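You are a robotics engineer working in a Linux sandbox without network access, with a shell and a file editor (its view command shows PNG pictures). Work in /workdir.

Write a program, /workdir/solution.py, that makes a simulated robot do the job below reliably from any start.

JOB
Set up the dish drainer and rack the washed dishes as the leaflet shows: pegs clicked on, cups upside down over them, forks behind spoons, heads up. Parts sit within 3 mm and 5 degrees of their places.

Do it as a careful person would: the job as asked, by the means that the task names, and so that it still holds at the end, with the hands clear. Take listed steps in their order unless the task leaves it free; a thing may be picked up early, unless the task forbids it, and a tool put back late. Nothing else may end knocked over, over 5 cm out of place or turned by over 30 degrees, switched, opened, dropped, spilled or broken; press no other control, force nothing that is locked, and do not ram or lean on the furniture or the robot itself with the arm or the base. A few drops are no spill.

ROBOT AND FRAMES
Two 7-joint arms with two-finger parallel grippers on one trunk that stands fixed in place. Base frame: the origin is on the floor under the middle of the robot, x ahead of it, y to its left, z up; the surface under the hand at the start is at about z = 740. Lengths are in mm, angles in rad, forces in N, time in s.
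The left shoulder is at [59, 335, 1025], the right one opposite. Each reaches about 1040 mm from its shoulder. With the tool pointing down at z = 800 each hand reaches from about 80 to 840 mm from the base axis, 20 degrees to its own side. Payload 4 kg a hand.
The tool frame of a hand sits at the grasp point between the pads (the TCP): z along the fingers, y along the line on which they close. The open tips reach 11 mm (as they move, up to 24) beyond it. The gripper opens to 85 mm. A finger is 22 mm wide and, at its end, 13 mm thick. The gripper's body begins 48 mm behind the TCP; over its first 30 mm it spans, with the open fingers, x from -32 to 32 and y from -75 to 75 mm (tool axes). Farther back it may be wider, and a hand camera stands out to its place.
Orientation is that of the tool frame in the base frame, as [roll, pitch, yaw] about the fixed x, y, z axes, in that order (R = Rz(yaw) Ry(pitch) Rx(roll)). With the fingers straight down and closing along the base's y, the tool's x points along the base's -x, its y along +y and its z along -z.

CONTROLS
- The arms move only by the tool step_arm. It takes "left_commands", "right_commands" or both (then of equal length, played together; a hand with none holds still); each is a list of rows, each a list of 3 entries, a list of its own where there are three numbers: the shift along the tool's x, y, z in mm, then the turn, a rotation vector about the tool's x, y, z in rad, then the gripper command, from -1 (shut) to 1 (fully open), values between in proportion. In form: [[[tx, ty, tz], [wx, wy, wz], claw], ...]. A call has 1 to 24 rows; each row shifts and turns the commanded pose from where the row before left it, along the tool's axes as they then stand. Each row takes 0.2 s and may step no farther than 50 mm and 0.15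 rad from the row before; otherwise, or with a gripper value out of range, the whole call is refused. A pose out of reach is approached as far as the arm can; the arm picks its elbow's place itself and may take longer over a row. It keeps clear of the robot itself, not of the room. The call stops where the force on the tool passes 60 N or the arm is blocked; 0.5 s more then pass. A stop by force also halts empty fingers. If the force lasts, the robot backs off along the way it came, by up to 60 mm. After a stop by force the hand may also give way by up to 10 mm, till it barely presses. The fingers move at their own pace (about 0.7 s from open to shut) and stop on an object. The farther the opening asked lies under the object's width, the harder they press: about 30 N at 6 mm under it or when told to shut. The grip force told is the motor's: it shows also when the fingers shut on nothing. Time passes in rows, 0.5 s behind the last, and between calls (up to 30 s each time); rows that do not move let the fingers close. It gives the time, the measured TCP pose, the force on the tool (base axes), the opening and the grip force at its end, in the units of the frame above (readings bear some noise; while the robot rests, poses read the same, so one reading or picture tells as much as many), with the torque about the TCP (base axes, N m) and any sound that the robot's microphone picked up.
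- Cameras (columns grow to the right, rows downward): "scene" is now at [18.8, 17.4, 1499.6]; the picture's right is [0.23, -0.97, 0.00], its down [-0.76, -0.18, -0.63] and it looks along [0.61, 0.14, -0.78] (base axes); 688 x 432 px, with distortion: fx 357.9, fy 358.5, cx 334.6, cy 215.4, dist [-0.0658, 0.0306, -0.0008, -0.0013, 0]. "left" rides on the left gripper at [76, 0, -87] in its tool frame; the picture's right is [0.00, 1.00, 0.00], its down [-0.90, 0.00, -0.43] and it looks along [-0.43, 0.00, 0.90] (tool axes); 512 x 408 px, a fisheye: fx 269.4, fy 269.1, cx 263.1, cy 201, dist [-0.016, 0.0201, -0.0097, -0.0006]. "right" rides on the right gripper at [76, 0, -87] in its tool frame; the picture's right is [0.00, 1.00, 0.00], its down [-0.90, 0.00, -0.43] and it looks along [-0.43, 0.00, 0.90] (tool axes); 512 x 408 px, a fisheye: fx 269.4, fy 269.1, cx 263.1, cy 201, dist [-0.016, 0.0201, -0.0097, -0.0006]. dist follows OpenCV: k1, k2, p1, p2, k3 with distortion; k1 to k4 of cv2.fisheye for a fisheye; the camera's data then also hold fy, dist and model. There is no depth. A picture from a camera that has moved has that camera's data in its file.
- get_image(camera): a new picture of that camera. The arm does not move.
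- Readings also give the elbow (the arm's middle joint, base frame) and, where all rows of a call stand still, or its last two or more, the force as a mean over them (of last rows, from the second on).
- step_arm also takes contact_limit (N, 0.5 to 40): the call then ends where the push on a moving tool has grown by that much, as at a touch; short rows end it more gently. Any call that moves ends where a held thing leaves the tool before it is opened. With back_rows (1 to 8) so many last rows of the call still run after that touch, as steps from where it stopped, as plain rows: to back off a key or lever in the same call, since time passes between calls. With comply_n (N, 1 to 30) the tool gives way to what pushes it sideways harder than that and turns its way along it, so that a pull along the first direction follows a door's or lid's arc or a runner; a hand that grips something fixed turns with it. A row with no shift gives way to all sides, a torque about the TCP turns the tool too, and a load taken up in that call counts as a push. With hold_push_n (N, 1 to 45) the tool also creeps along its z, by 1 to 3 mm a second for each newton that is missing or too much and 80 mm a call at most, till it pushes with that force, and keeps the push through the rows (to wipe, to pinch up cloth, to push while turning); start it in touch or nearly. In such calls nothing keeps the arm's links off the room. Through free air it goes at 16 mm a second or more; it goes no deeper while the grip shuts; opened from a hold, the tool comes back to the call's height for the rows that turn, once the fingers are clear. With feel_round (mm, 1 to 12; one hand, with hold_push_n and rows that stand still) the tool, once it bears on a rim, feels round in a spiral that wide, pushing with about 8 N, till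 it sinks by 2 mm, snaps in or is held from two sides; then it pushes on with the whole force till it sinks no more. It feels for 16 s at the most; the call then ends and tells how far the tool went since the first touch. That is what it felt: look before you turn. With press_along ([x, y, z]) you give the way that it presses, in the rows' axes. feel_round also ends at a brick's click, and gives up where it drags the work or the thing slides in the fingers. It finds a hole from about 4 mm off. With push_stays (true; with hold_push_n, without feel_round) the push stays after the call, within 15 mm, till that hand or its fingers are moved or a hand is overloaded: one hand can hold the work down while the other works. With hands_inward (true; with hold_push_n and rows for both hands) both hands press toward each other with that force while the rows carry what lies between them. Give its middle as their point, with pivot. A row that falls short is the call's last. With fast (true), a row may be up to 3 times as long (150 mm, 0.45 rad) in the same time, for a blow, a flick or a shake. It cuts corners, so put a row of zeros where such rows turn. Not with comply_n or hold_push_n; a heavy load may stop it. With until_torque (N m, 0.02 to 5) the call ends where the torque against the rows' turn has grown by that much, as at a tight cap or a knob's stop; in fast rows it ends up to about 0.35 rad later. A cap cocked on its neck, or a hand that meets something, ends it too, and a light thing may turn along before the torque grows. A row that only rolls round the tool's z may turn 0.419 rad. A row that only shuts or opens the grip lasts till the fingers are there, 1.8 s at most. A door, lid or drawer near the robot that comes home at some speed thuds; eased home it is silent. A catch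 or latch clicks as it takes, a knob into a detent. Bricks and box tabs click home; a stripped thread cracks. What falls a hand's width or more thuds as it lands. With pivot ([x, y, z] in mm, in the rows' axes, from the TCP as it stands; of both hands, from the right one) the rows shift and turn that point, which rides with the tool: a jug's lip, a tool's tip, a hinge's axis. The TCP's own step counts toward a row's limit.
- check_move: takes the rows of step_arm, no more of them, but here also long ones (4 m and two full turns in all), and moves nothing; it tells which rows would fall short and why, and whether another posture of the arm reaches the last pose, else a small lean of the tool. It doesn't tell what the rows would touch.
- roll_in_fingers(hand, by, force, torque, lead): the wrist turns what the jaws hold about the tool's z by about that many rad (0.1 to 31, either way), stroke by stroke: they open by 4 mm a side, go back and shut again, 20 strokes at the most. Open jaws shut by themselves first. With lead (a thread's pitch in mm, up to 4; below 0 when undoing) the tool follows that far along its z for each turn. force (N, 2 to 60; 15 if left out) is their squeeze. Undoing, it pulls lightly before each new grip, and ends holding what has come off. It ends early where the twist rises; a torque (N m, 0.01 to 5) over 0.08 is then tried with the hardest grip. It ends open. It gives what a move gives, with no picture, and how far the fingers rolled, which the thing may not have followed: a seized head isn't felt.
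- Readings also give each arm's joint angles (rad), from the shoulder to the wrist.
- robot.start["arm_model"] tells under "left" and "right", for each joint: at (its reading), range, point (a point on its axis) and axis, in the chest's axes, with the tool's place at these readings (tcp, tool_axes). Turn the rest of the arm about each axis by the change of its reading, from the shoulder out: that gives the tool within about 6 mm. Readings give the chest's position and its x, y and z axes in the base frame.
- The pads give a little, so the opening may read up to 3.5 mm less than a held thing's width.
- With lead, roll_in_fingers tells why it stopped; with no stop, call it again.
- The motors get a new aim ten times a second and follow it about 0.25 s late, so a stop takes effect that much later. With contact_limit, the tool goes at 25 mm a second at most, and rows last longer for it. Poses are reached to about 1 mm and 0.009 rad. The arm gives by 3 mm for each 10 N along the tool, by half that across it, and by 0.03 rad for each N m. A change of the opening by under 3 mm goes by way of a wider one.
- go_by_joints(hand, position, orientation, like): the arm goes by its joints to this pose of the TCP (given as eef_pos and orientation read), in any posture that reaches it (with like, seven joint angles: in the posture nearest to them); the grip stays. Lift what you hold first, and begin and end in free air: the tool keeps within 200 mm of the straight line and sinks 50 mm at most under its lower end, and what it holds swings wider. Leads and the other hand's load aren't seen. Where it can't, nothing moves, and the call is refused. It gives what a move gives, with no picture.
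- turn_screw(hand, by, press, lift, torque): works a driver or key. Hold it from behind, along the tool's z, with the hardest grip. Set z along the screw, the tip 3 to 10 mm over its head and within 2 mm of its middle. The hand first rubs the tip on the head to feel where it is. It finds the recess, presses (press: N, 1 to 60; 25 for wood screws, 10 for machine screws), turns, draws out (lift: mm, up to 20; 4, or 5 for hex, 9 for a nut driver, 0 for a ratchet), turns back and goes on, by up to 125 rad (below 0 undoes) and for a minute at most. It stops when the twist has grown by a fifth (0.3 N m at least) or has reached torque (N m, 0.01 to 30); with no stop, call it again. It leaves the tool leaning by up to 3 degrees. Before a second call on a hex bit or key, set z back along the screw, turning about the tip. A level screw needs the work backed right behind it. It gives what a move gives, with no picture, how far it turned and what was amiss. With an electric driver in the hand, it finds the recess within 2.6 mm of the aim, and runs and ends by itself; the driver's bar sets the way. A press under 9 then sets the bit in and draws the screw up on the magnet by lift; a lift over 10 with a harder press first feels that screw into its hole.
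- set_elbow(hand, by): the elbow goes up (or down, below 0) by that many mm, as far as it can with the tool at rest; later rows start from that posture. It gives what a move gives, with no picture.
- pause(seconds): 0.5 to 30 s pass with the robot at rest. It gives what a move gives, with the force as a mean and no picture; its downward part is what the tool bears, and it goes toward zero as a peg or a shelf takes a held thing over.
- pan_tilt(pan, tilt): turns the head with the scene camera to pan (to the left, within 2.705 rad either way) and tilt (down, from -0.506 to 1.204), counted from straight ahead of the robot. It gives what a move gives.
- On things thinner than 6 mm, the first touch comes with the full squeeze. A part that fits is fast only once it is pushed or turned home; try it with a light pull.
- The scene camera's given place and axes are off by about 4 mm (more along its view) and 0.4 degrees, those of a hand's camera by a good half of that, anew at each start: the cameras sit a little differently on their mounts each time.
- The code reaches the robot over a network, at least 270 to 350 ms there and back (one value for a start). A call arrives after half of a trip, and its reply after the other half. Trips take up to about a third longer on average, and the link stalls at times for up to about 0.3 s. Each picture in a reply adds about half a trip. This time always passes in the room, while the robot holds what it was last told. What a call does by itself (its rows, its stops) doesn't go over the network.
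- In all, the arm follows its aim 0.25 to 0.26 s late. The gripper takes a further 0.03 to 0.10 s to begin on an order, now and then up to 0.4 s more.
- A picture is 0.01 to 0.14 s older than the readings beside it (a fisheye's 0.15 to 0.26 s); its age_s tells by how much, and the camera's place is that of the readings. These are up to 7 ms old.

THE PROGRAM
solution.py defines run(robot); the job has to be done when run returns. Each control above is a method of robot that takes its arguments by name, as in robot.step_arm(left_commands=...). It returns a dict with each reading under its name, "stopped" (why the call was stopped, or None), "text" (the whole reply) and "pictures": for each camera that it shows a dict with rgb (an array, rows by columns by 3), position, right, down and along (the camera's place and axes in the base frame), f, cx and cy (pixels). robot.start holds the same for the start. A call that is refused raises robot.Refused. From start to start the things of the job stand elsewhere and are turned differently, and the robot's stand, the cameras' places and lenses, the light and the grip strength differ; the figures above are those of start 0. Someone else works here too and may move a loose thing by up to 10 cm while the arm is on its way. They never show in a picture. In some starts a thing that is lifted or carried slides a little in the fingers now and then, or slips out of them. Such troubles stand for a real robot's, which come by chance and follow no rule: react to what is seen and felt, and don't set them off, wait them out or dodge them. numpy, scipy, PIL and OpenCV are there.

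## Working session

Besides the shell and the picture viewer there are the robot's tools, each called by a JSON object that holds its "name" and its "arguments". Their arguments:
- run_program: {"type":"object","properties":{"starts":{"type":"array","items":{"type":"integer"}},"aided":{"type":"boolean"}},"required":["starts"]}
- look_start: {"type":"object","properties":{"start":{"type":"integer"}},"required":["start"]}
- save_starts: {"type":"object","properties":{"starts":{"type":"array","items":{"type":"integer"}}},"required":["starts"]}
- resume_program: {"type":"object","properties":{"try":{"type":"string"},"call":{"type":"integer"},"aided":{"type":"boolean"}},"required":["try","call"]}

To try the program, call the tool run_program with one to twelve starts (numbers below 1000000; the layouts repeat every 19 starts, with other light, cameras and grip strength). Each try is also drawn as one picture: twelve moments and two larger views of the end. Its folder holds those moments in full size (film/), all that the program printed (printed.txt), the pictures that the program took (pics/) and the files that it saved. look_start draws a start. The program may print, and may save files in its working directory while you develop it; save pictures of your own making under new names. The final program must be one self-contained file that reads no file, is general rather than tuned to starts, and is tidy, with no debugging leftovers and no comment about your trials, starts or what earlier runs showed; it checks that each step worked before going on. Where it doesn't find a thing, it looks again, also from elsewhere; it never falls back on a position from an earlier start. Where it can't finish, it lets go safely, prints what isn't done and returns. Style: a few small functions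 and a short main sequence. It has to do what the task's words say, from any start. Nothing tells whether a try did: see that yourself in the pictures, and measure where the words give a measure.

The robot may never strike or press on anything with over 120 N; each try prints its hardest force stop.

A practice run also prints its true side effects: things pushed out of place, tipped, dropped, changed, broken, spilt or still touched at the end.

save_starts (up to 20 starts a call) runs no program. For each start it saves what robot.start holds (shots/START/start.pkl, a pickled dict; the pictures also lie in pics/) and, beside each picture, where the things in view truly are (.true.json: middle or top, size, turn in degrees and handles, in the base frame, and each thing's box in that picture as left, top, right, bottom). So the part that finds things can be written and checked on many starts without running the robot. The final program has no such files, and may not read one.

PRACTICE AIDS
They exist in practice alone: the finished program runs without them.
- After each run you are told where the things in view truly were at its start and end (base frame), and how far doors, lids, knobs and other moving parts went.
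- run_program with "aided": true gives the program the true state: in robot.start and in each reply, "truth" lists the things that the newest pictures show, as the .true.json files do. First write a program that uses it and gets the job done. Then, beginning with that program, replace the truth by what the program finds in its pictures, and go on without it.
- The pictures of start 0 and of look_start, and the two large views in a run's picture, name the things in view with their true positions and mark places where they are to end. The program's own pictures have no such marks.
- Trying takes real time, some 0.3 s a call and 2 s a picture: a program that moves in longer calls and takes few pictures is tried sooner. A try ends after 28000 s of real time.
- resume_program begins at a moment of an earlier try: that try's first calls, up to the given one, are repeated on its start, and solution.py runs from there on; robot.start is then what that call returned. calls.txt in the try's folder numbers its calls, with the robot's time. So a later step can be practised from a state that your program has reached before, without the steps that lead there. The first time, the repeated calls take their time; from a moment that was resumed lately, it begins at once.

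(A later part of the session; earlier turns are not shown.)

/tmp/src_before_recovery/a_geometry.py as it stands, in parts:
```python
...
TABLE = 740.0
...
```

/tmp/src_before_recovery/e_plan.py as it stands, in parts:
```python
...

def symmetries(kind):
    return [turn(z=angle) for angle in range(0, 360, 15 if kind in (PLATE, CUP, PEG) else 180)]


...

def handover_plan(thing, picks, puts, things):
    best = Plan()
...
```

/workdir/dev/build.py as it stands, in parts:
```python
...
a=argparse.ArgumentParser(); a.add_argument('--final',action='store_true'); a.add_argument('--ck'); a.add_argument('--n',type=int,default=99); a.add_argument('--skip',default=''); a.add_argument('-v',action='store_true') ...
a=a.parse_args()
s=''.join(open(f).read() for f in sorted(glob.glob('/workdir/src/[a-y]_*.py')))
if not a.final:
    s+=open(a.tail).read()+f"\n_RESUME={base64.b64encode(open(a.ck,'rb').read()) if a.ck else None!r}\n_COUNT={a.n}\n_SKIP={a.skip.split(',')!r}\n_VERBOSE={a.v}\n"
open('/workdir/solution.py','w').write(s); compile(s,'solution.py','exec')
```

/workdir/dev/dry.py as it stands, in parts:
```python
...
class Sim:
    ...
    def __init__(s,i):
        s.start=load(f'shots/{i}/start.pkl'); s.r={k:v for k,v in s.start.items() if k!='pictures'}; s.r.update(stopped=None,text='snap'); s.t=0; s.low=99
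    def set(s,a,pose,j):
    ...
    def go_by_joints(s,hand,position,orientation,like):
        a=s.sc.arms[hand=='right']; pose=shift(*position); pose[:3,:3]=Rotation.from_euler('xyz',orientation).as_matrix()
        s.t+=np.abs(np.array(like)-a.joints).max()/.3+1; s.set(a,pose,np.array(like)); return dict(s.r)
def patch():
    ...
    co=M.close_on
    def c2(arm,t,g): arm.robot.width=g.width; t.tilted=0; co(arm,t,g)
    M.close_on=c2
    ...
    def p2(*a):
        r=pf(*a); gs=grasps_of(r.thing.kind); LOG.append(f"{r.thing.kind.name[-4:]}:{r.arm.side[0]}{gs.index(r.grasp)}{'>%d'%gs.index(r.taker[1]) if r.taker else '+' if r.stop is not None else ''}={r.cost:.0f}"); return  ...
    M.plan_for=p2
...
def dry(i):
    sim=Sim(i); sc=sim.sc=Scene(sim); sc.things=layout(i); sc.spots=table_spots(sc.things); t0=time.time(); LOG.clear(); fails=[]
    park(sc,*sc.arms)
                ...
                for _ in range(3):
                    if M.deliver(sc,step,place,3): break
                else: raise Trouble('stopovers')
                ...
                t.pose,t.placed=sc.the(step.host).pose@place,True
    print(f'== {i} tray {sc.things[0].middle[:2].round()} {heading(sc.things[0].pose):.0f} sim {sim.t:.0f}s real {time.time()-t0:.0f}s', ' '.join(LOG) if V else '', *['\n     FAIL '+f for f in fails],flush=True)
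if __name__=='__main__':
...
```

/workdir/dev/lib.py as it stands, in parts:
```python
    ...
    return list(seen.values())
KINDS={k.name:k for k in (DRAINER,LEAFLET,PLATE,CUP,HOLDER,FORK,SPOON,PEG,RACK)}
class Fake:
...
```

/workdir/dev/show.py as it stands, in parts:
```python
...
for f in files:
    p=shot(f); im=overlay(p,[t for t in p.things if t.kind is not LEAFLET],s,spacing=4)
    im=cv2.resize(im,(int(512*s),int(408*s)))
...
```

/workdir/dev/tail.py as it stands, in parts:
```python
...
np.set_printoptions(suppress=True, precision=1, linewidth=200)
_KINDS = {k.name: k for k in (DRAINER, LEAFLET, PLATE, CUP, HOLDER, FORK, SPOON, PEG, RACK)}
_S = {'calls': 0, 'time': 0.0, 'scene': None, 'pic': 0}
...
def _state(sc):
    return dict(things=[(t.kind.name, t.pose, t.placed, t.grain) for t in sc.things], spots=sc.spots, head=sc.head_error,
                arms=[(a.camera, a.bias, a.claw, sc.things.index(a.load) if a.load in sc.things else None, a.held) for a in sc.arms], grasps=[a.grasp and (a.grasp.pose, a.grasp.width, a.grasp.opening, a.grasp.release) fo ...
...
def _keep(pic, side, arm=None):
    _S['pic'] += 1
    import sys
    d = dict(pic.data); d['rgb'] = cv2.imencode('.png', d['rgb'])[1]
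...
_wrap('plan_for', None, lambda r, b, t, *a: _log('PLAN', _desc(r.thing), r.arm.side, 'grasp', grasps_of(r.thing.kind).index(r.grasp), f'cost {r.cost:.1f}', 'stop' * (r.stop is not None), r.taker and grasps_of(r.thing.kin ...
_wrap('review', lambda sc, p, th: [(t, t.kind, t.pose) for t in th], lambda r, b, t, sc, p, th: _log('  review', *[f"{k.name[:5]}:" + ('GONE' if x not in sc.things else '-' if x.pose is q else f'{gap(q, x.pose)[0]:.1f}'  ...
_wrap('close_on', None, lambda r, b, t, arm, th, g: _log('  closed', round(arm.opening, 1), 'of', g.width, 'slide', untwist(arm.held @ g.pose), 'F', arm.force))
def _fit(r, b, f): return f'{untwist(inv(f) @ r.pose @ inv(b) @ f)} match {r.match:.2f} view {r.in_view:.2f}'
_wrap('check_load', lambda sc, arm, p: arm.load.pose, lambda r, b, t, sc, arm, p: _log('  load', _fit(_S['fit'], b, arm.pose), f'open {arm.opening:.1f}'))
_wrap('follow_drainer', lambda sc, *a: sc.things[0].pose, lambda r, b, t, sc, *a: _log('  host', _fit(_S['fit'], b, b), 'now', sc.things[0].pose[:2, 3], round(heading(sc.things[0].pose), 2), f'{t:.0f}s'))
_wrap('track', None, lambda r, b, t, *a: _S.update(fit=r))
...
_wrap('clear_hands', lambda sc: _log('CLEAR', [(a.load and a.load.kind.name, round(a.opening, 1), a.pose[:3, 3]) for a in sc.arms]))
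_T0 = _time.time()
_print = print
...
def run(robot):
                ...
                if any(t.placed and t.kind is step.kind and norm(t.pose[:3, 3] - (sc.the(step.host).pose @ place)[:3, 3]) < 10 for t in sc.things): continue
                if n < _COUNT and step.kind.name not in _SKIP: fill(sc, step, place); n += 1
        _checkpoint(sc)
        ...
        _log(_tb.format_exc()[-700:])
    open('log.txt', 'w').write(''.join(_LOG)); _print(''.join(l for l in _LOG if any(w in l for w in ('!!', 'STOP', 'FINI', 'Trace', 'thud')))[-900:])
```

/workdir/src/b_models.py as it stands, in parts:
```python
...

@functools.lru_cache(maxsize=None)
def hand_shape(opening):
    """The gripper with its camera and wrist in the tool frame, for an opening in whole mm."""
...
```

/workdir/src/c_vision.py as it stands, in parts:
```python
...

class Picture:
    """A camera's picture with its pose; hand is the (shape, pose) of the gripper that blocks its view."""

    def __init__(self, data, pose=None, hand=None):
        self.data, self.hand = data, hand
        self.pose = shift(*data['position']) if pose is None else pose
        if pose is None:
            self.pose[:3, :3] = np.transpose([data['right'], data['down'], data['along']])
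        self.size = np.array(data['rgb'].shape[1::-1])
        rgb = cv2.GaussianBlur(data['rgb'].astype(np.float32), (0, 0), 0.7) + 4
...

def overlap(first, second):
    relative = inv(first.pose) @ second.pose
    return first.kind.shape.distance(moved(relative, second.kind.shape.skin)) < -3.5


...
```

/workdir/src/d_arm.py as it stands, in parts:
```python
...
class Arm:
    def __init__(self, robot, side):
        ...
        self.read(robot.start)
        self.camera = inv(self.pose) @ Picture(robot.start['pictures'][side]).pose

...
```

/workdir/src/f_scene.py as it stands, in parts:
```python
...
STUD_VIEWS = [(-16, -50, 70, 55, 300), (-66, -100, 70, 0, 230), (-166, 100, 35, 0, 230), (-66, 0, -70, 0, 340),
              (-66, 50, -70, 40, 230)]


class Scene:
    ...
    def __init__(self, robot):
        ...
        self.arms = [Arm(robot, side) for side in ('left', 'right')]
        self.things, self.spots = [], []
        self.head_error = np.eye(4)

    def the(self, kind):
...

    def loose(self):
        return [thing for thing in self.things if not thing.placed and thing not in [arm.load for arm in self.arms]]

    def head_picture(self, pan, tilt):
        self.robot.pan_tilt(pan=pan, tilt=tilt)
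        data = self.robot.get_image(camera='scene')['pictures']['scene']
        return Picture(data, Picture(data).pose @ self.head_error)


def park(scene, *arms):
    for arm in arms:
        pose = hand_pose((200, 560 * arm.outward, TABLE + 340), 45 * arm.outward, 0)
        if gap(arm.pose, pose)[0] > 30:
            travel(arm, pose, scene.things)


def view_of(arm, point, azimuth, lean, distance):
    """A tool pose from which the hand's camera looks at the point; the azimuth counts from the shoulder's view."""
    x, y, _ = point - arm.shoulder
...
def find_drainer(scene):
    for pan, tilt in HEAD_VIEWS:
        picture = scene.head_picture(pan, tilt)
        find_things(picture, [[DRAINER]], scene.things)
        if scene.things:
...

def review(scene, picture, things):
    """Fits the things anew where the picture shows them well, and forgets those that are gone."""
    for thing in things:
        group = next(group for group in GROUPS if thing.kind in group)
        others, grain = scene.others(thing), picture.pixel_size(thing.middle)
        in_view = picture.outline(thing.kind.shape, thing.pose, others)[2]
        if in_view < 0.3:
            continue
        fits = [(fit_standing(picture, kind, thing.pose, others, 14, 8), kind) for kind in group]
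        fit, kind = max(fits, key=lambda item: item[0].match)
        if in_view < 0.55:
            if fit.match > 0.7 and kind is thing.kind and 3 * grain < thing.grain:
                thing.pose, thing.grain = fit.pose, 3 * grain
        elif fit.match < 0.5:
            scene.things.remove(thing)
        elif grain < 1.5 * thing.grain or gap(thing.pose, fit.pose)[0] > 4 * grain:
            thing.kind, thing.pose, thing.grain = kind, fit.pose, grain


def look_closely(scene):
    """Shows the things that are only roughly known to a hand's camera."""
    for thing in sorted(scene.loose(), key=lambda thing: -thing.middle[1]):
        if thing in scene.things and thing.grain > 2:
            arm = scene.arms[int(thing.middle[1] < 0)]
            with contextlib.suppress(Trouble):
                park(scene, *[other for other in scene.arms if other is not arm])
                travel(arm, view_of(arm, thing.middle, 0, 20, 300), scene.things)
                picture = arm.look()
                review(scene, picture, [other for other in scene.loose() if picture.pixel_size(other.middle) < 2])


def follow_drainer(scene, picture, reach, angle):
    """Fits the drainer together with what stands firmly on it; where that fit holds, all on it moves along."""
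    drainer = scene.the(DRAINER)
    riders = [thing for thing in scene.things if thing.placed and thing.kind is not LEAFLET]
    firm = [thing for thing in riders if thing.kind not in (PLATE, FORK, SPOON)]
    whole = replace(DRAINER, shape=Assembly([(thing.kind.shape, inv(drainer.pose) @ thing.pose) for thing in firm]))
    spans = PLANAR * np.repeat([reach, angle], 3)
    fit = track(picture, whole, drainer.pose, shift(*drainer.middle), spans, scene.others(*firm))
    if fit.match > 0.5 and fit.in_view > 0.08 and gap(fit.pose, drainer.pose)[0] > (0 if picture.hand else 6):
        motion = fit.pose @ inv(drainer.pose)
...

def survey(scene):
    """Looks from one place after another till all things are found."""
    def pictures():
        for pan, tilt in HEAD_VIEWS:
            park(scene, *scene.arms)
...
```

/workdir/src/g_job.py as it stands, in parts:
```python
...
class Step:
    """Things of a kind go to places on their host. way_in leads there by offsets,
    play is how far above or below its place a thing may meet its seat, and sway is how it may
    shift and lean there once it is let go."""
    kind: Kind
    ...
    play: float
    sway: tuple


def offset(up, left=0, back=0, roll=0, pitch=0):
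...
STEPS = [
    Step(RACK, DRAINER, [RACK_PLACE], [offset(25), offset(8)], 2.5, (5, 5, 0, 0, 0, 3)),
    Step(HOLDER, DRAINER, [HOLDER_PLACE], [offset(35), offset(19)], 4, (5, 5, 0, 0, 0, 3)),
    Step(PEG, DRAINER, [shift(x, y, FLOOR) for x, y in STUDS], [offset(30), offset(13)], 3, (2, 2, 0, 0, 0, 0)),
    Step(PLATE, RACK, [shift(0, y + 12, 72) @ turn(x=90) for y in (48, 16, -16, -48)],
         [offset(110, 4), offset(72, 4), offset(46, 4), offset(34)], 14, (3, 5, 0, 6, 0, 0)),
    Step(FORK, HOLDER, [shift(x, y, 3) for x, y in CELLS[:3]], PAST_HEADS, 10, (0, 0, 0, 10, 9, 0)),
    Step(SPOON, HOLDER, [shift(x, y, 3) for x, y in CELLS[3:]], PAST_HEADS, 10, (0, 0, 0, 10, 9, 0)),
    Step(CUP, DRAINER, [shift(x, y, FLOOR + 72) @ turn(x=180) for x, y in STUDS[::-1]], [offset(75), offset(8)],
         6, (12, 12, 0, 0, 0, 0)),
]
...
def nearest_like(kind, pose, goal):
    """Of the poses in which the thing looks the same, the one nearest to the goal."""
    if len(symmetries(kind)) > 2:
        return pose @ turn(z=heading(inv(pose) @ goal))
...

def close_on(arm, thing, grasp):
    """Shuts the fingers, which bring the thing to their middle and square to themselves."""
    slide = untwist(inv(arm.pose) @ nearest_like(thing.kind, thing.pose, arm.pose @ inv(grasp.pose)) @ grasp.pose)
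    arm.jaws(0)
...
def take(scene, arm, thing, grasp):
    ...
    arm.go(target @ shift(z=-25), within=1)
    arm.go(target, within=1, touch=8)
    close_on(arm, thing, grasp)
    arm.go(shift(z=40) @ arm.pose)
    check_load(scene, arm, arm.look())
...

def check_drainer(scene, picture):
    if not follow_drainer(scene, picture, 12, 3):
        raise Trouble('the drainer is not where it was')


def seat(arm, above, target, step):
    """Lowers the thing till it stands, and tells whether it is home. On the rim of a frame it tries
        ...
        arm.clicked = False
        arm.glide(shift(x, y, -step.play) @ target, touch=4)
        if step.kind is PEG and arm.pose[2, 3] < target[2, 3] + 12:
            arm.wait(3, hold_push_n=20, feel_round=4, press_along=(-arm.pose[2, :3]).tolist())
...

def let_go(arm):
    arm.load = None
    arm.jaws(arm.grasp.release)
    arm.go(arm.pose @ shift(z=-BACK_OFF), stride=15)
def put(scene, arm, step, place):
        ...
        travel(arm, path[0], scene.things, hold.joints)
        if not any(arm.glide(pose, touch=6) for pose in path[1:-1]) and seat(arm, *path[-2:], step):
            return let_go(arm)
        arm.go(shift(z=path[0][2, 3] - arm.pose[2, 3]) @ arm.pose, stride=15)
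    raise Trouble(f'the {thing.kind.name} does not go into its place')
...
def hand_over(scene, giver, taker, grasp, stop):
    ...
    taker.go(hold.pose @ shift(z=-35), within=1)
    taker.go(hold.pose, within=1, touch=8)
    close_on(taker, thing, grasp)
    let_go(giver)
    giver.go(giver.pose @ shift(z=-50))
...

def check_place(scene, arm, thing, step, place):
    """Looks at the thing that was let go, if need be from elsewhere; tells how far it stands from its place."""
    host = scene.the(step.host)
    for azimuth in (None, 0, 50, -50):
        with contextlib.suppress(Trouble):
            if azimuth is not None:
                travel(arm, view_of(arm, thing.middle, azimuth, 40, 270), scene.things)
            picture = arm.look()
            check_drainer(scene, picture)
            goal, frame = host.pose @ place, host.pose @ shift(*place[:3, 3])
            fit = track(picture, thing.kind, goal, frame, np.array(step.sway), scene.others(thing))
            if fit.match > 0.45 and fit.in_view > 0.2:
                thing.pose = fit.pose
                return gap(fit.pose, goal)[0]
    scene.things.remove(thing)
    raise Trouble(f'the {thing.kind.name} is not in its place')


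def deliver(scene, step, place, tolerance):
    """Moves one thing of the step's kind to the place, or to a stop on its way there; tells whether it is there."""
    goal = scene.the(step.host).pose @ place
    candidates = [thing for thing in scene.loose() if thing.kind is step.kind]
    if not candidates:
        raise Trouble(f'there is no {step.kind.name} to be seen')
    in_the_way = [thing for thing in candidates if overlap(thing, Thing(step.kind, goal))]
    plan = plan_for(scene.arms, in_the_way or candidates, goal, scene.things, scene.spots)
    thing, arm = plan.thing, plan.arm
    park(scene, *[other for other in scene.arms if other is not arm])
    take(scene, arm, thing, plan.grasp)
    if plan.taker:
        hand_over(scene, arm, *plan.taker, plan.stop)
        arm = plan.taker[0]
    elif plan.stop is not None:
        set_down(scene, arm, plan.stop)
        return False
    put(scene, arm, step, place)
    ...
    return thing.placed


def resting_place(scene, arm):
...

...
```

```bash
cd /workdir; python - <<'E'
import sys; sys.path.insert(0,'dev')
from ed import sub
B='src/b_models.py'; C='src/c_vision.py'; D='src/d_arm.py'; E='src/e_plan.py'; F='src/f_scene.py'; G='src/g_job.py'
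# ---- grasps
s=open(E).read()
a=s.index('@functools.lru_cache(maxsize=None)\ndef grasps_of'); b=s.index('def symmetries(')
s=s[:a]+'''def usual_grasps(kind):
    if kind is RACK:
        return [pinch(hand_pose((-32, 0, 58), 0, lean), 14, 69, 82, 78, abs(lean - 20) / 60) for lean in (10, 20, 30, 40)]
    if kind is HOLDER:
        outside = [pinch(hand_pose((0, -lean / 3, 62), 90, lean), 14, 58, 80, 68, abs(lean) / 40)
                   for lean in (-30, -15, 0, 15, 30, 45, 55)]
        dividers = [pinch(hand_pose((-13.75, 0, 78), 0, lean) @ shift(x=11 - 10.5 * np.cos(np.radians(lean))),
                          10.5 * np.sin(np.radians(lean)), 38, 54, 50, 3) for lean in (35, 45)]
        return outside + dividers
    if kind is PEG:
        return [pinch(hand_pose((0, 0, 36), 0, lean), 13, 14.5, 32, 26, abs(lean) / 20) for lean in (0, 15, 30)]
    if kind is PLATE:
        return [pinch(hand_pose((-58, 0, 19), 0, 50) @ turn(z=side), 5, 4, 15, 12) for side in (90, -90)]
    if kind is CUP:
        base = [pinch(turn(x=180) @ hand_pose((0, 0, -16), 0, lean), 13, 51, 74, 63, abs(lean - 20) / 30)
                for lean in (0, 15, 30, 45)]
        return base + [pinch(hand_pose((0, 0, 58), 0, lean), 12, 57, 78, 74, lean / 30) for lean in (0, 20)]
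    return [pinch(hand_pose((depth, 0, 90), 0, lean), 0, 11.4, 28, 18, abs(lean - 70) / 10 + 2 - depth)
            for lean in (65, 70, 75) for depth in (1.5, -1.5)]


def awkward_grasps(kind):
    """More grasps, for things that have fallen over or lie close to others."""
    if kind is RACK:
        return [pinch(hand_pose((-32, 0, 58), 0, lean), 14, 69, 82, 78, 3) for lean in (-20, -5, 55, 70)]
    if kind is HOLDER:
        return [pinch(hand_pose((0, -37, 50), 90, lean), 14, 58, 80, 68, 3) for lean in (70, 90)]
    if kind is PEG:
        return [pinch(hand_pose((0, 0, z), 0, lean), inset, 14.5, 28, 24, 3 - inset / 4)
                for z, lean, inset in ((36, 45, 6), (32, 62, 0.5), (32, 72, 2), (32, 95, 5))]
    if kind is PLATE:
        return [pinch(hand_pose((-58, 0, 19), 0, lean) @ turn(z=90), 5, 4, 15, 12, 3) for lean in (42, 60)]
    if kind is CUP:
        return [pinch(turn(x=180) @ hand_pose((0, 0, -20), 0, 60), 10, 51, 70, 63, 3),
                pinch(hand_pose((0, 0, 58), 0, 85), 12, 57, 78, 74, 3)]
    return [pinch(hand_pose((depth, 0, z), 0, lean), 0, 11.4, 20, 17, 4)
            for z, lean, depth in ((90, 75, -0.5), (90, 60, -2.5), (90, 90, 2), (65, 90, 2), (40, 90, 2), (15, 90, 2))]


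@functools.lru_cache(maxsize=None)
def grasps_of(kind, awkward):
    grasps = usual_grasps(kind) + awkward * awkward_grasps(kind)
    return grasps + [replace(grasp, pose=grasp.pose @ turn(z=180), cost=grasp.cost + 3) for grasp in awkward * grasps]


'''+s[b:]
s=s.replace("kind in (PLATE, CUP, PEG) else","kind in TURNED else")
a=s.index('def handover_plan(')
s=s[:a]+'''def handover_plan(thing, picks, puts, things, spot):
    """One hand holds the thing level over the spot, and the other takes it from there."""
    best = Plan()
    for (giver, first), (taker, second) in itertools.product(list(picks)[:5], list(puts)[:8]):
        if giver is taker or first.pose[:3, 2] @ second.pose[:3, 2] > 0.1:
            continue
        for height in (200, 260, 320):
            cost = picks[giver, first] + puts[taker, second] + 4 + height / 150
            stop = shift(*spot[:2], TABLE + height) @ turn(x=90 * taker.outward * np.sign(second.pose[2, 2]))
            give = best_hold(giver, thing.kind, stop, first.pose, first.release, things, 0, 15) if cost < best.cost else Hold()
            if give.cost < np.inf:
                others = things + [hand_as_thing(first.release, give.pose)]
                cost += (give.cost + best_hold(taker, thing.kind, stop, second.pose, second.opening, others, 0).cost) / 3
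                best = min(best, Plan(cost, thing, giver, first, stop, (taker, second)), key=lambda plan: plan.cost)
    return best


def free_stands(kind, things, spots, near):
    """For the free ones of the spots, nearest first, the poses in which a thing of the kind can be let go there."""
    stances = [(shift(z=4) @ FLAT, FULL_TURN)] if kind in CUTLERY else kind.stances + kind.mishaps
    for spot in sorted(spots, key=lambda spot: norm(spot - near)):
        if all(other.kind.shape.distance(moved(inv(other.pose), [spot + (0, 0, 10)]), 200) > kind.shape.radius + 15
               for other in things):
            yield [shift(*spot) @ turn(z=yaw) @ stance for stance, headings in stances for yaw in range(*headings, 45)]


def stopover_plan(thing, picks, puts, things, spots):
    """Sets the thing down on a free spot, from where it can be taken to the goal."""
    best, kind = Plan(), thing.kind
    for stops in itertools.islice(free_stands(kind, things, spots, (thing.middle + (1040, 0, 1480)) / 3), 12):
        for stop in stops:
            leave = costs_at(list(picks)[:4], kind, stop, things, False)
            take = costs_at(list(puts)[:6], kind, stop, things, True) if leave else {}
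            if take:
                first, second = direct_plan(thing, picks, leave), direct_plan(thing, take, puts)
                plan = Plan(first.cost + second.cost + 3, thing, first.arm, first.grasp, stop)
                best = min(best, plan, key=lambda option: option.cost)
        if best.cost < np.inf:
            break
    return best


def plan_for(scene, candidates, goal):
    """The easiest way to get one of the candidates to the goal; harder ways are only weighed if need be."""
    kind, spot = candidates[0].kind, moved(scene.the(DRAINER).pose, (-170, 0, 0)) * (1, 0.5, 1)

    def rounds():
        for awkward in (False, True):
            ways = list(itertools.product(scene.arms, grasps_of(kind, awkward)))
            puts = costs_at(ways, kind, goal, scene.others(*candidates), False)
            starts = [(thing, costs_at(ways, kind, thing.pose, scene.others(thing), True)) for thing in candidates]
            yield [direct_plan(thing, picks, puts) for thing, picks in starts], 9 + 3 * awkward
            yield [handover_plan(thing, picks, puts, scene.others(thing), spot) for thing, picks in starts], 14
        yield [stopover_plan(thing, picks, puts, scene.others(thing), scene.spots) for thing, picks in starts], np.inf

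    best = Plan()
    for plans, good_enough in rounds():
        best = min([best] + plans, key=lambda plan: plan.cost)
        if best.cost < good_enough:
            return best
    return None
'''
open(E,'w').write(s)

# ---- scene
s=open(F).read()
s=s.replace('''              (-66, 50, -70, 40, 230)]
''','''              (-66, 50, -70, 40, 230)]
SEARCH_VIEWS = [(0, 60), (70, 0), (-70, 0), (0, 5), (60, 55), (-60, 55)]
''')
s=s.replace('''        self.things, self.spots = [], []
        self.head_error = np.eye(4)
''','''        self.things, self.lost, self.spots = [], [], []
        self.handled = self.head_view = None
        self.head_error = np.eye(4)
''')
s=s.replace('''    def loose(self):
        return [thing for thing in self.things if not thing.placed and thing not in [arm.load for arm in self.arms]]

    def head_picture(self, pan, tilt):
        self.robot.pan_tilt(pan=pan, tilt=tilt)
        data = self.robot.get_image(camera='scene')['pictures']['scene']
        return Picture(data, Picture(data).pose @ self.head_error)
''','''    def loose(self):
        return [thing for thing in self.others(*[arm.load for arm in self.arms]) if not thing.placed]

    def lose(self, thing):
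        self.things.remove(thing)
        self.lost.append(thing)

    def head_picture(self, view=HEAD_VIEWS[0], arm=None):
        if view != self.head_view:
            self.robot.pan_tilt(pan=view[0], tilt=view[1])
            self.head_view = view
        data = self.robot.get_image(camera='scene')['pictures']['scene']
        return Picture(data, camera_pose(data) @ self.head_error, arm and (arm.shape, arm.pose))


def group_of(kind):
    return next(group for group in GROUPS if kind in group)
''')
s=s.replace('''    for pan, tilt in HEAD_VIEWS:
        picture = scene.head_picture(pan, tilt)
        find_things''','''    for view in HEAD_VIEWS:
        picture = scene.head_picture(view)
        find_things''')
a=s.index('def review(')
s=s[:a]+'''def review(scene, picture, things):
    """Fits the things anew where the picture shows them well, and gives up as lost those that are gone."""
    for thing in things:
        others, grain = scene.others(thing), picture.pixel_size(thing.middle)
        in_view = picture.outline(thing.kind.shape, thing.pose, others)[2]
        if in_view < 0.3:
            continue
        fits = [(fit_standing(picture, kind, thing.pose, others, 14, 8), kind) for kind in group_of(thing.kind)]
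        fit, kind = max(fits, key=lambda item: item[0].match)
        if in_view < 0.55:
            if fit.match > 0.7 and kind is thing.kind and grain < min(2, thing.grain / 3):
                thing.pose, thing.grain = fit.pose, 3 * grain
        elif fit.match < 0.5:
            scene.lose(thing)
        elif grain < 1.5 * thing.grain or gap(thing.pose, fit.pose)[0] > 4 * grain:
            thing.kind, thing.pose, thing.grain = kind, fit.pose, grain if grain < 2 else np.inf


def look_at(scene, point, azimuth, lean, distance):
    """A picture of the point from the hand on its side."""
    right = int(point[1] < 0)
    park(scene, scene.arms[1 - right])
    travel(scene.arms[right], view_of(scene.arms[right], point, azimuth, lean, distance), scene.things)
    return scene.arms[right].look()


def look_closely(scene):
    """Shows a hand's camera the things that only the head has seen."""
    for thing in sorted(scene.loose(), key=lambda thing: -thing.middle[1]):
        if thing in scene.things and thing.grain == np.inf:
            with contextlib.suppress(Trouble):
                picture = look_at(scene, thing.middle, 0, 20, 300)
                review(scene, picture, [other for other in scene.loose() if picture.pixel_size(other.middle) < 2])
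            if thing in scene.things and thing.grain == np.inf:
                scene.lose(thing)


def look_for(scene, group, point):
    """Looks round the point from three sides for the missing things of the group, however they may lie."""
    pictures = []
    for azimuth, lean in SEARCH_VIEWS:
        if len(pictures) < 3:
            with contextlib.suppress(Trouble):
                pictures.append(look_at(scene, np.r_[point[:2], TABLE + 30], azimuth, lean, 330))
                review(scene, pictures[-1], [other for other in scene.loose() if norm(other.middle - point) < 200])
    while len(pictures) == 3 and missing(group, scene.things):
        thing = find_fallen(pictures, group, point, scene.things)
        if not thing:
            break
        scene.things.append(thing)


def look_for_lost(scene):
    for _ in range(8):
        thing = scene.lost.pop(0) if scene.lost else None
        if thing and missing(group_of(thing.kind), scene.things):
            look_for(scene, group_of(thing.kind), thing.middle)


def follow_drainer(scene, picture, reach=12, angle=3, least=0.0):
    """Fits the drainer together with what stands firmly on it, and tells whether the fit holds.
    If it does, and is off by more than least, all on the drainer moves along."""
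    drainer = scene.the(DRAINER)
    riders = [thing for thing in scene.things if thing.placed and thing.kind not in (LEAFLET, REST)]
    firm = [thing for thing in riders if thing.kind not in (PLATE, FORK, SPOON)]
    whole = replace(DRAINER, shape=Assembly([(thing.kind.shape, inv(drainer.pose) @ thing.pose) for thing in firm]))
    spans = PLANAR * np.repeat([reach, angle], 3)
    fit = track(picture, whole, drainer.pose, shift(*drainer.middle), spans, scene.others(*firm))
    if fit.match > 0.5 and fit.in_view > 0.08 and np.dot(gap(fit.pose, drainer.pose), (1, 2)) > least:
        motion = fit.pose @ inv(drainer.pose)
        for thing in riders:
            thing.pose = motion @ thing.pose
    return fit.match > 0.5 or fit.in_view < 0.08


def drainer_has_moved(scene, picture):
    """Looks for the drainer far and wide in a picture of the head's."""
    before = scene.the(DRAINER).pose
    follow_drainer(scene, picture, 105, 30, 9)
    return scene.the(DRAINER).pose is not before


def survey(scene):
    """Looks from one place after another till all things are found."""
    for view in HEAD_VIEWS:
        park(scene, *scene.arms)
        picture = scene.head_picture(view)
        drainer_has_moved(scene, picture)
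        review(scene, picture, scene.loose())
        look_for_lost(scene)
        for mishaps in (False, False, True):
            find_things(picture, GROUPS, scene.things, mishaps)
        look_closely(scene)
        look_for_lost(scene)
        if not any(missing(group, scene.things) for group in GROUPS):
            return


def sweep(scene, kind):
    """Goes over the whole table with the hands' cameras, for things of the kind."""
    for y, x in itertools.product((130, 400, -130, -400), (-150, 120)):
        if missing(group_of(kind), scene.things):
            look_for(scene, group_of(kind), moved(scene.the(DRAINER).pose, (x, y, 0)))


def cutlery_rest(things):
    """The rest, which lies under the row of cutlery."""
    row = np.array([[*thing.middle[:2], heading(thing.pose)] for thing in things if thing.kind in CUTLERY] or [[0, 0, 0]])
    return Thing(REST, shift(*row.mean(0)[:2], TABLE) @ turn(z=np.median(row[:, 2])), placed=True)


def table_spots(things):
    """Places among the things, which are surely on the table."""
    hull = ConvexHull([thing.middle[:2] for thing in things]).equations
    spots = [spot for spot in WORK_AREA if (spot[:2] % 40 < 20).all() and (hull @ (*spot[:2], 1)).max() < -15]
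    return spots + [np.r_[thing.middle[:2], TABLE] for thing in things]


'''
open(F,'w').write(s)
sub(C,'''class Picture:
    """A camera's picture with its pose; hand is the (shape, pose) of the gripper that blocks its view."""

    def __init__(self, data, pose=None, hand=None):
        self.data, self.hand = data, hand
        self.pose = shift(*data['position']) if pose is None else pose
        if pose is None:
            self.pose[:3, :3] = np.transpose([data['right'], data['down'], data['along']])
''','''def camera_pose(data):
    return np.r_[np.transpose([data['right'], data['down'], data['along'], data['position']]), [[0, 0, 0, 1]]]


class Picture:
    """A camera's picture with its pose; hand is the (shape, pose) of the gripper that blocks its view."""

    def __init__(self, data, pose, hand=None):
        self.data, self.pose, self.hand = data, pose, hand
''')
sub(D,"Picture(robot.start['pictures'][side]).pose","camera_pose(robot.start['pictures'][side])")

# ---- job
s=open(G).read()
s=s.replace('''    play is how far above or below its place a thing may meet its seat, and sway is how it may
    shift and lean there once it is let go."""''','''    play is how far above or below its place a thing may meet its seat, sway is how it may
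    shift and lean there once it is let go, and beyond the tolerance it is put in anew."""''')
s=s.replace('''    sway: tuple
''','''    sway: tuple
    tolerance: float
''')
s=s.replace('2.5, (5, 5, 0, 0, 0, 3)),','2.5, (5, 5, 0, 0, 0, 3), 3),').replace('4, (5, 5, 0, 0, 0, 3)),','4, (5, 5, 0, 0, 0, 3), 3),')
s=s.replace('3, (2, 2, 0, 0, 0, 0)),','3, (2, 2, 0, 5, 5, 0), 8),').replace('14, (3, 5, 0, 6, 0, 0)),','14, (3, 5, 0, 6, 0, 0), 12),')
s=s.replace('10, (0, 0, 0, 10, 9, 0)),','10, (0, 0, 0, 10, 9, 0), 12),').replace('6, (12, 12, 0, 0, 0, 0)),','6, (12, 12, 0, 0, 0, 0), 2.5),')
s=s.replace('''    if len(symmetries(kind)) > 2:''','''    if kind in TURNED:''')
s=s.replace('''    arm.go(target, within=1, touch=8)
    close_on(arm, thing, grasp)
''','''    close_on(arm, thing, grasp, target)
''')
s=s.replace('''    taker.go(hold.pose, within=1, touch=8)
    close_on(taker, thing, grasp)
''','''    close_on(taker, thing, grasp, hold.pose)
''')
s=s.replace('''def close_on(arm, thing, grasp):
    """Shuts the fingers, which bring the thing to their middle and square to themselves."""
''','''def close_on(arm, thing, grasp, target):
    """Goes gently to the target and shuts the fingers, which bring the thing to their middle and square to themselves."""
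    if not arm.glide(target, touch=6):
        arm.go(target, within=1, touch=6)
    elif gap(arm.pose, target)[0] < 4:
        arm.glide(shift(z=1.5) @ arm.pose)
    else:
        raise Trouble(f'the fingers met something on their way to the {thing.kind.name}')
''')
a=s.index('def check_drainer('); b=s.index('def seat(')
s=s[:a]+s[b:]
s=s.replace('''        arm.glide(shift(x, y, -step.play) @ target, touch=4)
''','''        if not arm.glide(shift(x, y, -step.play - 3) @ target, touch=4):
            break
''')
s=s.replace('''        check_drainer(scene, picture)
        if gap(before, thing.pose)[0] > 8 or gap(before, thing.pose)[1] > 4:
            continue
''','''        if not follow_drainer(scene, picture) and drainer_has_moved(scene, scene.head_picture(arm=arm)):
            continue
        if gap(before, thing.pose)[0] > 8 or gap(before, thing.pose)[1] > 4:
            continue
''')
s=s.replace('''        if not any(arm.glide(pose, touch=6) for pose in path[1:-1]) and seat(arm, *path[-2:], step):
            return let_go(arm)
''','''        seated = not any(arm.glide(pose, touch=6) for pose in path[1:-1]) and seat(arm, *path[-2:], step)
        if arm.opening < 1:
            raise Trouble(f'the {thing.kind.name} has left the fingers')
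        if (not drainer_has_moved(scene, scene.head_picture(arm=arm)) or step.kind is PEG) and seated:
            return let_go(arm)
''')
s=s.replace('''    let_go(arm)
    thing.pose, thing.grain = stop, np.inf
''','''    let_go(arm)
''')
a=s.index('def check_place(')
s=s[:a]+'''def check_place(scene, arm, thing, step, place):
    """Finds how the thing that was let go stands at its place, if need be from elsewhere."""
    host = scene.the(step.host)
    for azimuth in (None, 0, 50, -50):
        with contextlib.suppress(Trouble):
            if azimuth is not None:
                travel(arm, view_of(arm, thing.middle, azimuth, 40, 270), scene.things)
            picture = arm.look()
            follow_drainer(scene, picture)
            frame = host.pose @ shift(*place[:3, 3])
            fit = track(picture, thing.kind, host.pose @ place, frame, np.array(step.sway), scene.others(thing))
            if fit.match > 0.5 and fit.in_view > 0.2:
                thing.pose = fit.pose
                return
    raise Trouble(f'the {thing.kind.name} is not in its place')


def deliver(scene, step, place):
    """Moves a thing of the step's kind to the place, or to a stop on its way there. What lies in the way goes first."""
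    goal = scene.the(step.host).pose @ place
    if not any(thing.kind is step.kind for thing in scene.loose()):
        sweep(scene, step.kind)
    candidates = [thing for thing in scene.loose() if thing.kind is step.kind]
    choices = ([thing for thing in candidates if overlap(thing, Thing(step.kind, goal))],
               [thing for thing in candidates if thing.fallen], candidates)
    plan = next(filter(None, (plan_for(scene, choice, goal) for choice in choices if choice)), None)
    if not plan:
        raise Trouble(f'there is no {step.kind.name} that can be brought to its place')
    thing, arm = plan.thing, plan.arm
    scene.handled = thing
    park(scene, *[other for other in scene.arms if other is not arm])
    take(scene, arm, thing, plan.grasp)
    if plan.taker:
        hand_over(scene, arm, *plan.taker, plan.stop)
        arm = plan.taker[0]
    elif plan.stop is not None:
        set_down(scene, arm, plan.stop)
        return recover(scene)
    put(scene, arm, step, place)
    check_place(scene, arm, thing, step, place)


def is_filled(scene, step, place, leeway):
    """Whether a thing stands in the place; that thing then counts as placed."""
    goal = scene.the(step.host).pose @ place
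    for thing in scene.loose():
        distance, angle = gap(nearest_like(thing.kind, thing.pose, goal), goal)
        if thing.kind is step.kind and distance < step.tolerance + leeway and angle < 15:
            thing.placed = True
            return True
    return False


def resting_place(scene, arm):
    thing, others = arm.load, scene.others(arm.load)
    for height in (0, 10, 25):
        for stops in itertools.islice(free_stands(thing.kind, others, scene.spots, thing.middle), 25):
            for stop in shift(z=height) @ np.array(stops):
                if best_hold(arm, thing.kind, stop, inv(arm.held), arm.grasp.release, others).cost < 10:
                    return stop
    raise Trouble(f'there is no room to set the {thing.kind.name} down')


def clear_hands(scene):
    """Sets down what the hands still hold and takes them out of the way."""
    for arm in sorted(scene.arms, key=lambda arm: arm.load is not None):
        arm.wait(3)
        if arm.load and arm.opening < 1.5:
            scene.lose(arm.load)
            arm.load = None
        if arm.load:
            set_down(scene, arm, resting_place(scene, arm))
        elif arm.grasp and clearance(bodies_at(arm, arm.pose), scene.things) < 25:
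            arm.jaws(arm.grasp.opening)
            arm.glide(arm.pose @ shift(z=-BACK_OFF), touch=10)
        park(scene, arm)
        arm.jaws(85)


def recover(scene):
    """Clears the hands and finds all things anew, above all the one that was handled last."""
    clear_hands(scene)
    if scene.handled in scene.loose():
        scene.lose(scene.handled)
    survey(scene)


def fill(scene, step, place):
    """Gets a thing to the place, beginning anew after trouble."""
    troubled = False
    for attempt in range(10):
        try:
            if troubled:
                recover(scene)
            else:
                deliver(scene, step, place)
            troubled = False
            if is_filled(scene, step, place, attempt / 3):
                return
        except Trouble as trouble:
            print(f'Trying again: {trouble}.')
            troubled = True
    raise Trouble(f'a {step.kind.name} could not be put in its place')


'''+s[s.index('def prepare('):]
s=s.replace('''    survey(scene)
    scene.spots = table_spots(scene.things)
''','''    survey(scene)
    scene.things.append(cutlery_rest(scene.things))
    scene.spots = table_spots(scene.things)
''')
open(G,'w').write(s)
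E
grep -n "check_drainer\|Picture(\|grasps_of\|head_picture" src/*.py dev/tail.py dev/dry.py dev/lib.py | cut -c1-150
```

```text
src/d_arm.py:150:        return Picture(data, self.pose @ self.camera, (self.shape, self.pose))
src/e_plan.py:146:def grasps_of(kind, awkward):
src/e_plan.py:263:            ways = list(itertools.product(scene.arms, grasps_of(kind, awkward)))
src/f_scene.py:33:    def head_picture(self, view=HEAD_VIEWS[0], arm=None):
src/f_scene.py:38:        return Picture(data, camera_pose(data) @ self.head_error, arm and (arm.shape, arm.pose))
src/f_scene.py:61:        picture = scene.head_picture(view)
src/f_scene.py:71:def calibrate(scene, head_picture):
src/f_scene.py:96:    seen = fit_standing(head_picture, DRAINER, drainer.pose, [], 25, 2).pose
src/f_scene.py:98:    start = refine([head_picture], DRAINER, seen, head_picture.pose, slack, []).pose
src/f_scene.py:99:    scene.head_error = inv(head_picture.pose) @ drainer.pose @ inv(start) @ head_picture.pose
src/f_scene.py:188:        picture = scene.head_picture(view)
src/g_job.py:139:        if not follow_drainer(scene, picture) and drainer_has_moved(scene, scene.head_picture(arm=arm)):
src/g_job.py:148:        if (not drainer_has_moved(scene, scene.head_picture(arm=arm)) or step.kind is PEG) and seated:
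dev/tail.py:44:_head = Scene.head_picture
dev/tail.py:45:Scene.head_picture = lambda s, *a: _keep(_head(s, *a), 'scene')
dev/tail.py:60:_wrap('plan_for', None, lambda r, b, t, *a: _log('PLAN', _desc(r.thing), r.arm.side, 'grasp', grasps_of(r.thing.kind).index(r.grasp), f
dev/dry.py:19:    T+=cut; p=Picture(st['pictures']['scene'])
dev/dry.py:45:    for n in 'inspect check_drainer'.split(): setattr(M,n,lambda *a:None)
dev/dry.py:59:        r=pf(*a); gs=grasps_of(r.thing.kind); LOG.append(f"{r.thing.kind.name[-4:]}:{r.arm.side[0]}{gs.index(r.grasp)}{'>%d'%gs.index(r.
dev/lib.py:31:    p=Picture(d['data'],d['pose'],d['tool'] is not None and (hand_shape(int(np.clip(round(d['opening']),0,85))),d['tool']) or None)
```

```bash
cd /workdir; python - <<'E'
import sys; sys.path.insert(0,'dev')
from ed import sub
B='src/b_models.py'; C='src/c_vision.py'; D='src/d_arm.py'; E='src/e_plan.py'; F='src/f_scene.py'; G='src/g_job.py'; T='dev/tail.py'
sub(F,'''def look_for_lost(scene):
    for _ in range(8):
        thing = scene.lost.pop(0) if scene.lost else None
        if thing and missing(group_of(thing.kind), scene.things):
            look_for(scene, group_of(thing.kind), thing.middle)
''','''def look_for_lost(scene, searches=5):
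    while scene.lost and searches:
        thing = scene.lost.pop()
        if missing(group_of(thing.kind), scene.things):
            look_for(scene, group_of(thing.kind), thing.middle)
            searches -= 1
''')
sub(C,'''def overlap(first, second):
    relative = inv(first.pose) @ second.pose
    return first.kind.shape.distance(moved(relative, second.kind.shape.skin)) < -3.5
''','''def overlap(first, second):
    points = moved(inv(first.pose) @ second.pose, second.kind.shape.skin)
    return first.kind.shape.distance(points) < -3.5 and not (first.kind is HOLDER and second.kind in CUTLERY)
''')
sub(T,"_KINDS = {k.name: k for k in (DRAINER, LEAFLET,","_KINDS = {k.name: k for k in (DRAINER, LEAFLET, REST,")
sub(T,"t.placed, t.grain) for t in sc.things]","t.placed, t.grain, t.fallen) for t in sc.things]")
sub(T,"Scene.head_picture = lambda s, *a: _keep(_head(s, *a), 'scene')","Scene.head_picture = lambda s, view=HEAD_VIEWS[0], arm=None: _keep(_head(s, view, arm), 'scene', arm)")
s=open(T).read()
a=s.index("_wrap('plan_for'"); b=s.index("_wrap('review'")
s=s[:a]+'''def _gi(k, g): return next(i for i, h in enumerate(grasps_of(k, True)) if np.allclose(h.pose, g.pose))
_wrap('plan_for', None, lambda r, b, t, *a: _log('PLAN', *((_desc(r.thing), r.arm.side, 'grasp', _gi(r.thing.kind, r.grasp), f'cost {r.cost:.1f}', 'stop' * (r.stop is not None), r.taker and _gi(r.thing.kind, r.taker[1])) if r else ['none']), f'{t:.0f}s'))
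_wrap('find_fallen', lambda pics, *a: _pk.dump(dict(calls=[p.calls for p in pics], kind=a[0][0].name, point=a[1], state=_state(_S['scene'])), open(f"ff{_S['calls']:04d}_{len(a[2])}.pkl", 'wb')), lambda r, b, t, pics, k, pt, th: _log('FALLEN', k[0].name, 'near', pt.round(), '->', r and (_desc(r), 'up', r.pose[2, :3].round(2).tolist()), f'{t:.0f}s'))
'''+s[b:]
s=s.replace("    _S['pic'] += 1\n","    _S['pic'] += 1; pic.calls = _S['calls']\n")
s=s.replace("lambda r, b, t, arm, th, g: _log('  closed'","lambda r, b, t, arm, th, g, tg: _log('  closed'")
s=s.replace("_wrap('follow_drainer', lambda sc, *a: sc.things[0].pose, lambda r, b, t, sc, *a: _log('  host',","_wrap('follow_drainer', lambda sc, *a: sc.things[0].pose, lambda r, b, t, sc, *a: _log('  head' if len(a) > 1 else '  host',")
s=s.replace('''_T0 = _time.time()''','''_take = take
_RNG = np.random.default_rng(int(_time.time()))
def take(sc, arm, thing, grasp):
    _take(sc, arm, thing, grasp)
    if thing.kind.name.split()[-1] in _DROP and not thing.fallen:
        _DROP.remove(thing.kind.name.split()[-1])
        to = (sc.things[0].middle - thing.middle)[:2]; to = to / norm(to) * _RNG.uniform(0, 70)
        up = shift(*to, max(100 - height_of(bodies_at(arm, arm.pose)), 0)) @ arm.pose
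        arm.glide(shift(z=up[2, 3] - arm.pose[2, 3]) @ arm.pose)
        a, tilt = _RNG.uniform(0, 6.3), _RNG.uniform(0, 1) * {CUP: 60, HOLDER: 45}.get(thing.kind, 25)
        arm.glide(nudged(up, shift(*up[:3, 3]), [0, 0, 0, tilt * np.cos(a), tilt * np.sin(a), 0]))
        _log('DROP', _desc(thing), f'tilt {tilt:.0f}')
        arm.jaws(85); arm.wait(3)
        if thing.kind is PLATE: arm.glide(arm.pose @ shift(z=-40))
        arm.jaws(0); raise Trouble('dropped on purpose')
_T0 = _time.time()''')
s=s.replace('''        n = 0
''','''        if not sc.the(REST): sc.things.append(cutlery_rest(sc.things))
        n = 0
        while _ONLY and _DROP:
            kind = next(k for k in _KINDS.values() if k.name.endswith(_DROP[0])); left = len(_DROP)
            try:
                thing = _RNG.choice([t for t in sc.loose() if t.kind is kind and not t.fallen]); sc.handled = thing
                arm, grasp = next(iter(costs_at(itertools.product(sc.arms, grasps_of(kind, False)), kind, thing.pose, sc.others(thing), True)))
                take(sc, arm, thing, grasp)
            except (Trouble, StopIteration, ValueError) as e:
                print(e); _DROP[:] = _DROP[len(_DROP) == left:]
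                with contextlib.suppress(Trouble):
                    clear_hands(sc); look_for_lost(sc)
''')
s=s.replace("if n < _COUNT and step.kind.name not in _SKIP: fill(sc, step, place); n += 1","if n < _COUNT and step.kind.name not in _SKIP and not _ONLY: fill(sc, step, place); n += 1")
s=s.replace("('!!', 'STOP', 'FINI', 'Trace', 'thud')","('!!', 'STOP', 'FINI', 'Trace', 'thud', 'FALLEN')")
open(T,'w').write(s)
sub('dev/build.py',"a=a.parse_args()","a.add_argument('--drop',default=''); a.add_argument('--only',action='store_true')\na=a.parse_args()")
sub('dev/build.py','_VERBOSE={a.v}\\n','_VERBOSE={a.v}\\n_DROP={a.drop.split()!r}\\n_ONLY={a.only}\\n')
sub('dev/lib.py','(DRAINER,LEAFLET,','(DRAINER,LEAFLET,REST,')
sub('dev/show.py',"if t.kind is not LEAFLET]","if t.kind not in (LEAFLET,REST)]")
R='dev/dry.py'
sub(R,"p=Picture(st['pictures']['scene'])","p=Picture(st['pictures']['scene'],camera_pose(st['pictures']['scene']))")
sub(R,"    for n in 'inspect check_drainer'.split(): setattr(M,n,lambda *a:None)","    M.inspect=M.drainer_has_moved=M.Scene.head_picture=lambda *a,**k:None\n    M.follow_drainer=lambda *a:True\n    M.recover=lambda sc:setattr(sc.handled,'pose',STOP[0])")
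sub(R,"def c2(arm,t,g): arm.robot.width=g.width; t.tilted=0; co(arm,t,g)","def c2(arm,t,g,tg): arm.robot.width=g.width; t.tilted=0; co(arm,t,g,tg)")
sub(R,'''r=pf(*a); gs=grasps_of(r.thing.kind); LOG.append(f"{r.thing.kind.name[-4:]}:{r.arm.side[0]}{gs.index(r.grasp)}{'>%d'%gs.index(r.taker[1]) if''','''r=pf(*a)
        if not r: return r
        STOP[0]=r.stop; LOG.append(f"{r.thing.kind.name[-4:]}:{r.arm.side[0]}{gi(r.thing.kind,r.grasp)}{'>%d'%gi(r.thing.kind,r.taker[1]) if''')
sub(R,"LOG=[]","LOG=[]; STOP=[None]\ndef gi(k,g): return next(i for i,h in enumerate(grasps_of(k,True)) if np.allclose(h.pose,g.pose))")
sub(R,"sc.things=layout(i); sc.spots","sc.things=layout(i); sc.things.append(cutlery_rest(sc.things)); sc.spots")
sub(R,"if M.deliver(sc,step,place,3): break","M.deliver(sc,step,place)\n                    if M.is_filled(sc,step,place,0): break")
sub(R,"s.t+=np.abs(np.array(like)-a.joints).max()/.3+1;","s.t+=np.abs(np.array(like)-a.joints).max()/.3+1; s.cross+=like[5]*a.joints[5]<0;")
sub(R,"s.t=0; s.low=99","s.t=0; s.low=99; s.cross=0")
sub(R,"sim {sim.t:.0f}s real","sim {sim.t:.0f}s cross {sim.cross} real")
E
(V=1 timeout 560 python dev/dry.py 0 2 7 > /tmp/d1.txt 2>&1 & V=1 timeout 560 python dev/dry.py 8 6 17 > /tmp/d2.txt 2>&1; wait); cat /tmp/d1.txt /tmp/d2.txt
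```

```text
== 0 tray [737. 195.] -0 sim 844s cross 0 real 91s rack:l0=0 lder:l7=4 peg:l0=0 peg:l0=0 peg:l0=0 peg:l0=1 late:l1=3 late:l0=3 late:l0=3 late:l0=4 fork:r2=6 fork:r2=5 fork:r2=6 poon:r2=5 poon:r2=6 poon:r2=6 cup:r1=1 cup:r2=1 cup:r4>1=6 cup:r5>1=6
== 2 tray [536. 111.] -5 sim 923s cross 0 real 120s rack:l0=1 lder:r2=0 peg:l0=1 peg:l0=1 peg:l0=1 peg:l1=2 late:l1=3 late:l1=4 late:l1=4 late:l1=4 fork:r2=7 fork:r0=7 fork:r0=7 poon:r0=7 poon:r0=7 poon:r0=8 cup:r1=1 cup:r2=1 cup:r4>1=7 cup:r4>1=6
== 7 tray [491.  30.] -2 sim 958s cross 0 real 105s rack:l0=1 lder:r2=0 peg:l0=1 peg:l0=1 peg:r0=1 peg:r1=2 late:r1=3 late:l1=4 late:l1=4 late:l1=4 fork:r2=8 fork:r2=8 fork:r2=8 poon:r2=8 poon:r2=8 poon:r2=8 cup:r1=1 cup:r1=1 cup:r5>1=7 cup:r5>1=7
== 8 tray [734.  60.] -0 sim 923s cross 0 real 102s rack:l1=0 lder:r7=4 peg:l0=1 peg:l0=1 peg:l0=1 peg:r0=1 late:r0=3 late:l0=4 late:l0=4 late:l1=4 fork:r2=6 fork:r2=5 fork:r2=6 poon:r2=6 poon:r2=6 poon:r2=6 cup:r1=1 cup:r1=0 cup:r4>1=6 cup:r5>1=6
== 6 tray [682. -32.] 3 sim 936s cross 0 real 118s rack:l0=1 lder:r0=2 peg:l0=1 peg:r0=1 peg:r0=0 peg:r0=1 late:r0=3 late:r0=4 late:r1=4 late:l1=6 fork:r0=6 fork:r0=6 fork:r0=6 poon:r0=6 poon:r0=6 poon:r0=6 cup:r1=0 cup:r1=0 cup:r4>1=6 cup:r4>1=6
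== 17 tray [546.  85.] 3 sim 936s cross 0 real 100s rack:l0=1 lder:r2=0 peg:l0=1 peg:l0=1 peg:l0=1 peg:r0=2 late:l1=3 late:l1=4 late:l1=4 late:l1=4 fork:r0=7 fork:r0=7 fork:r0=7 poon:r0=7 poon:r0=7 poon:r2=7 cup:r1=1 cup:r2=1 cup:r4>1=7 cup:r4>1=6
```

```bash
cd /workdir; python dev/build.py --only --drop "peg fork cup rack spoon holder plate peg cup fork cup plate"
```

```text
(no output)
```

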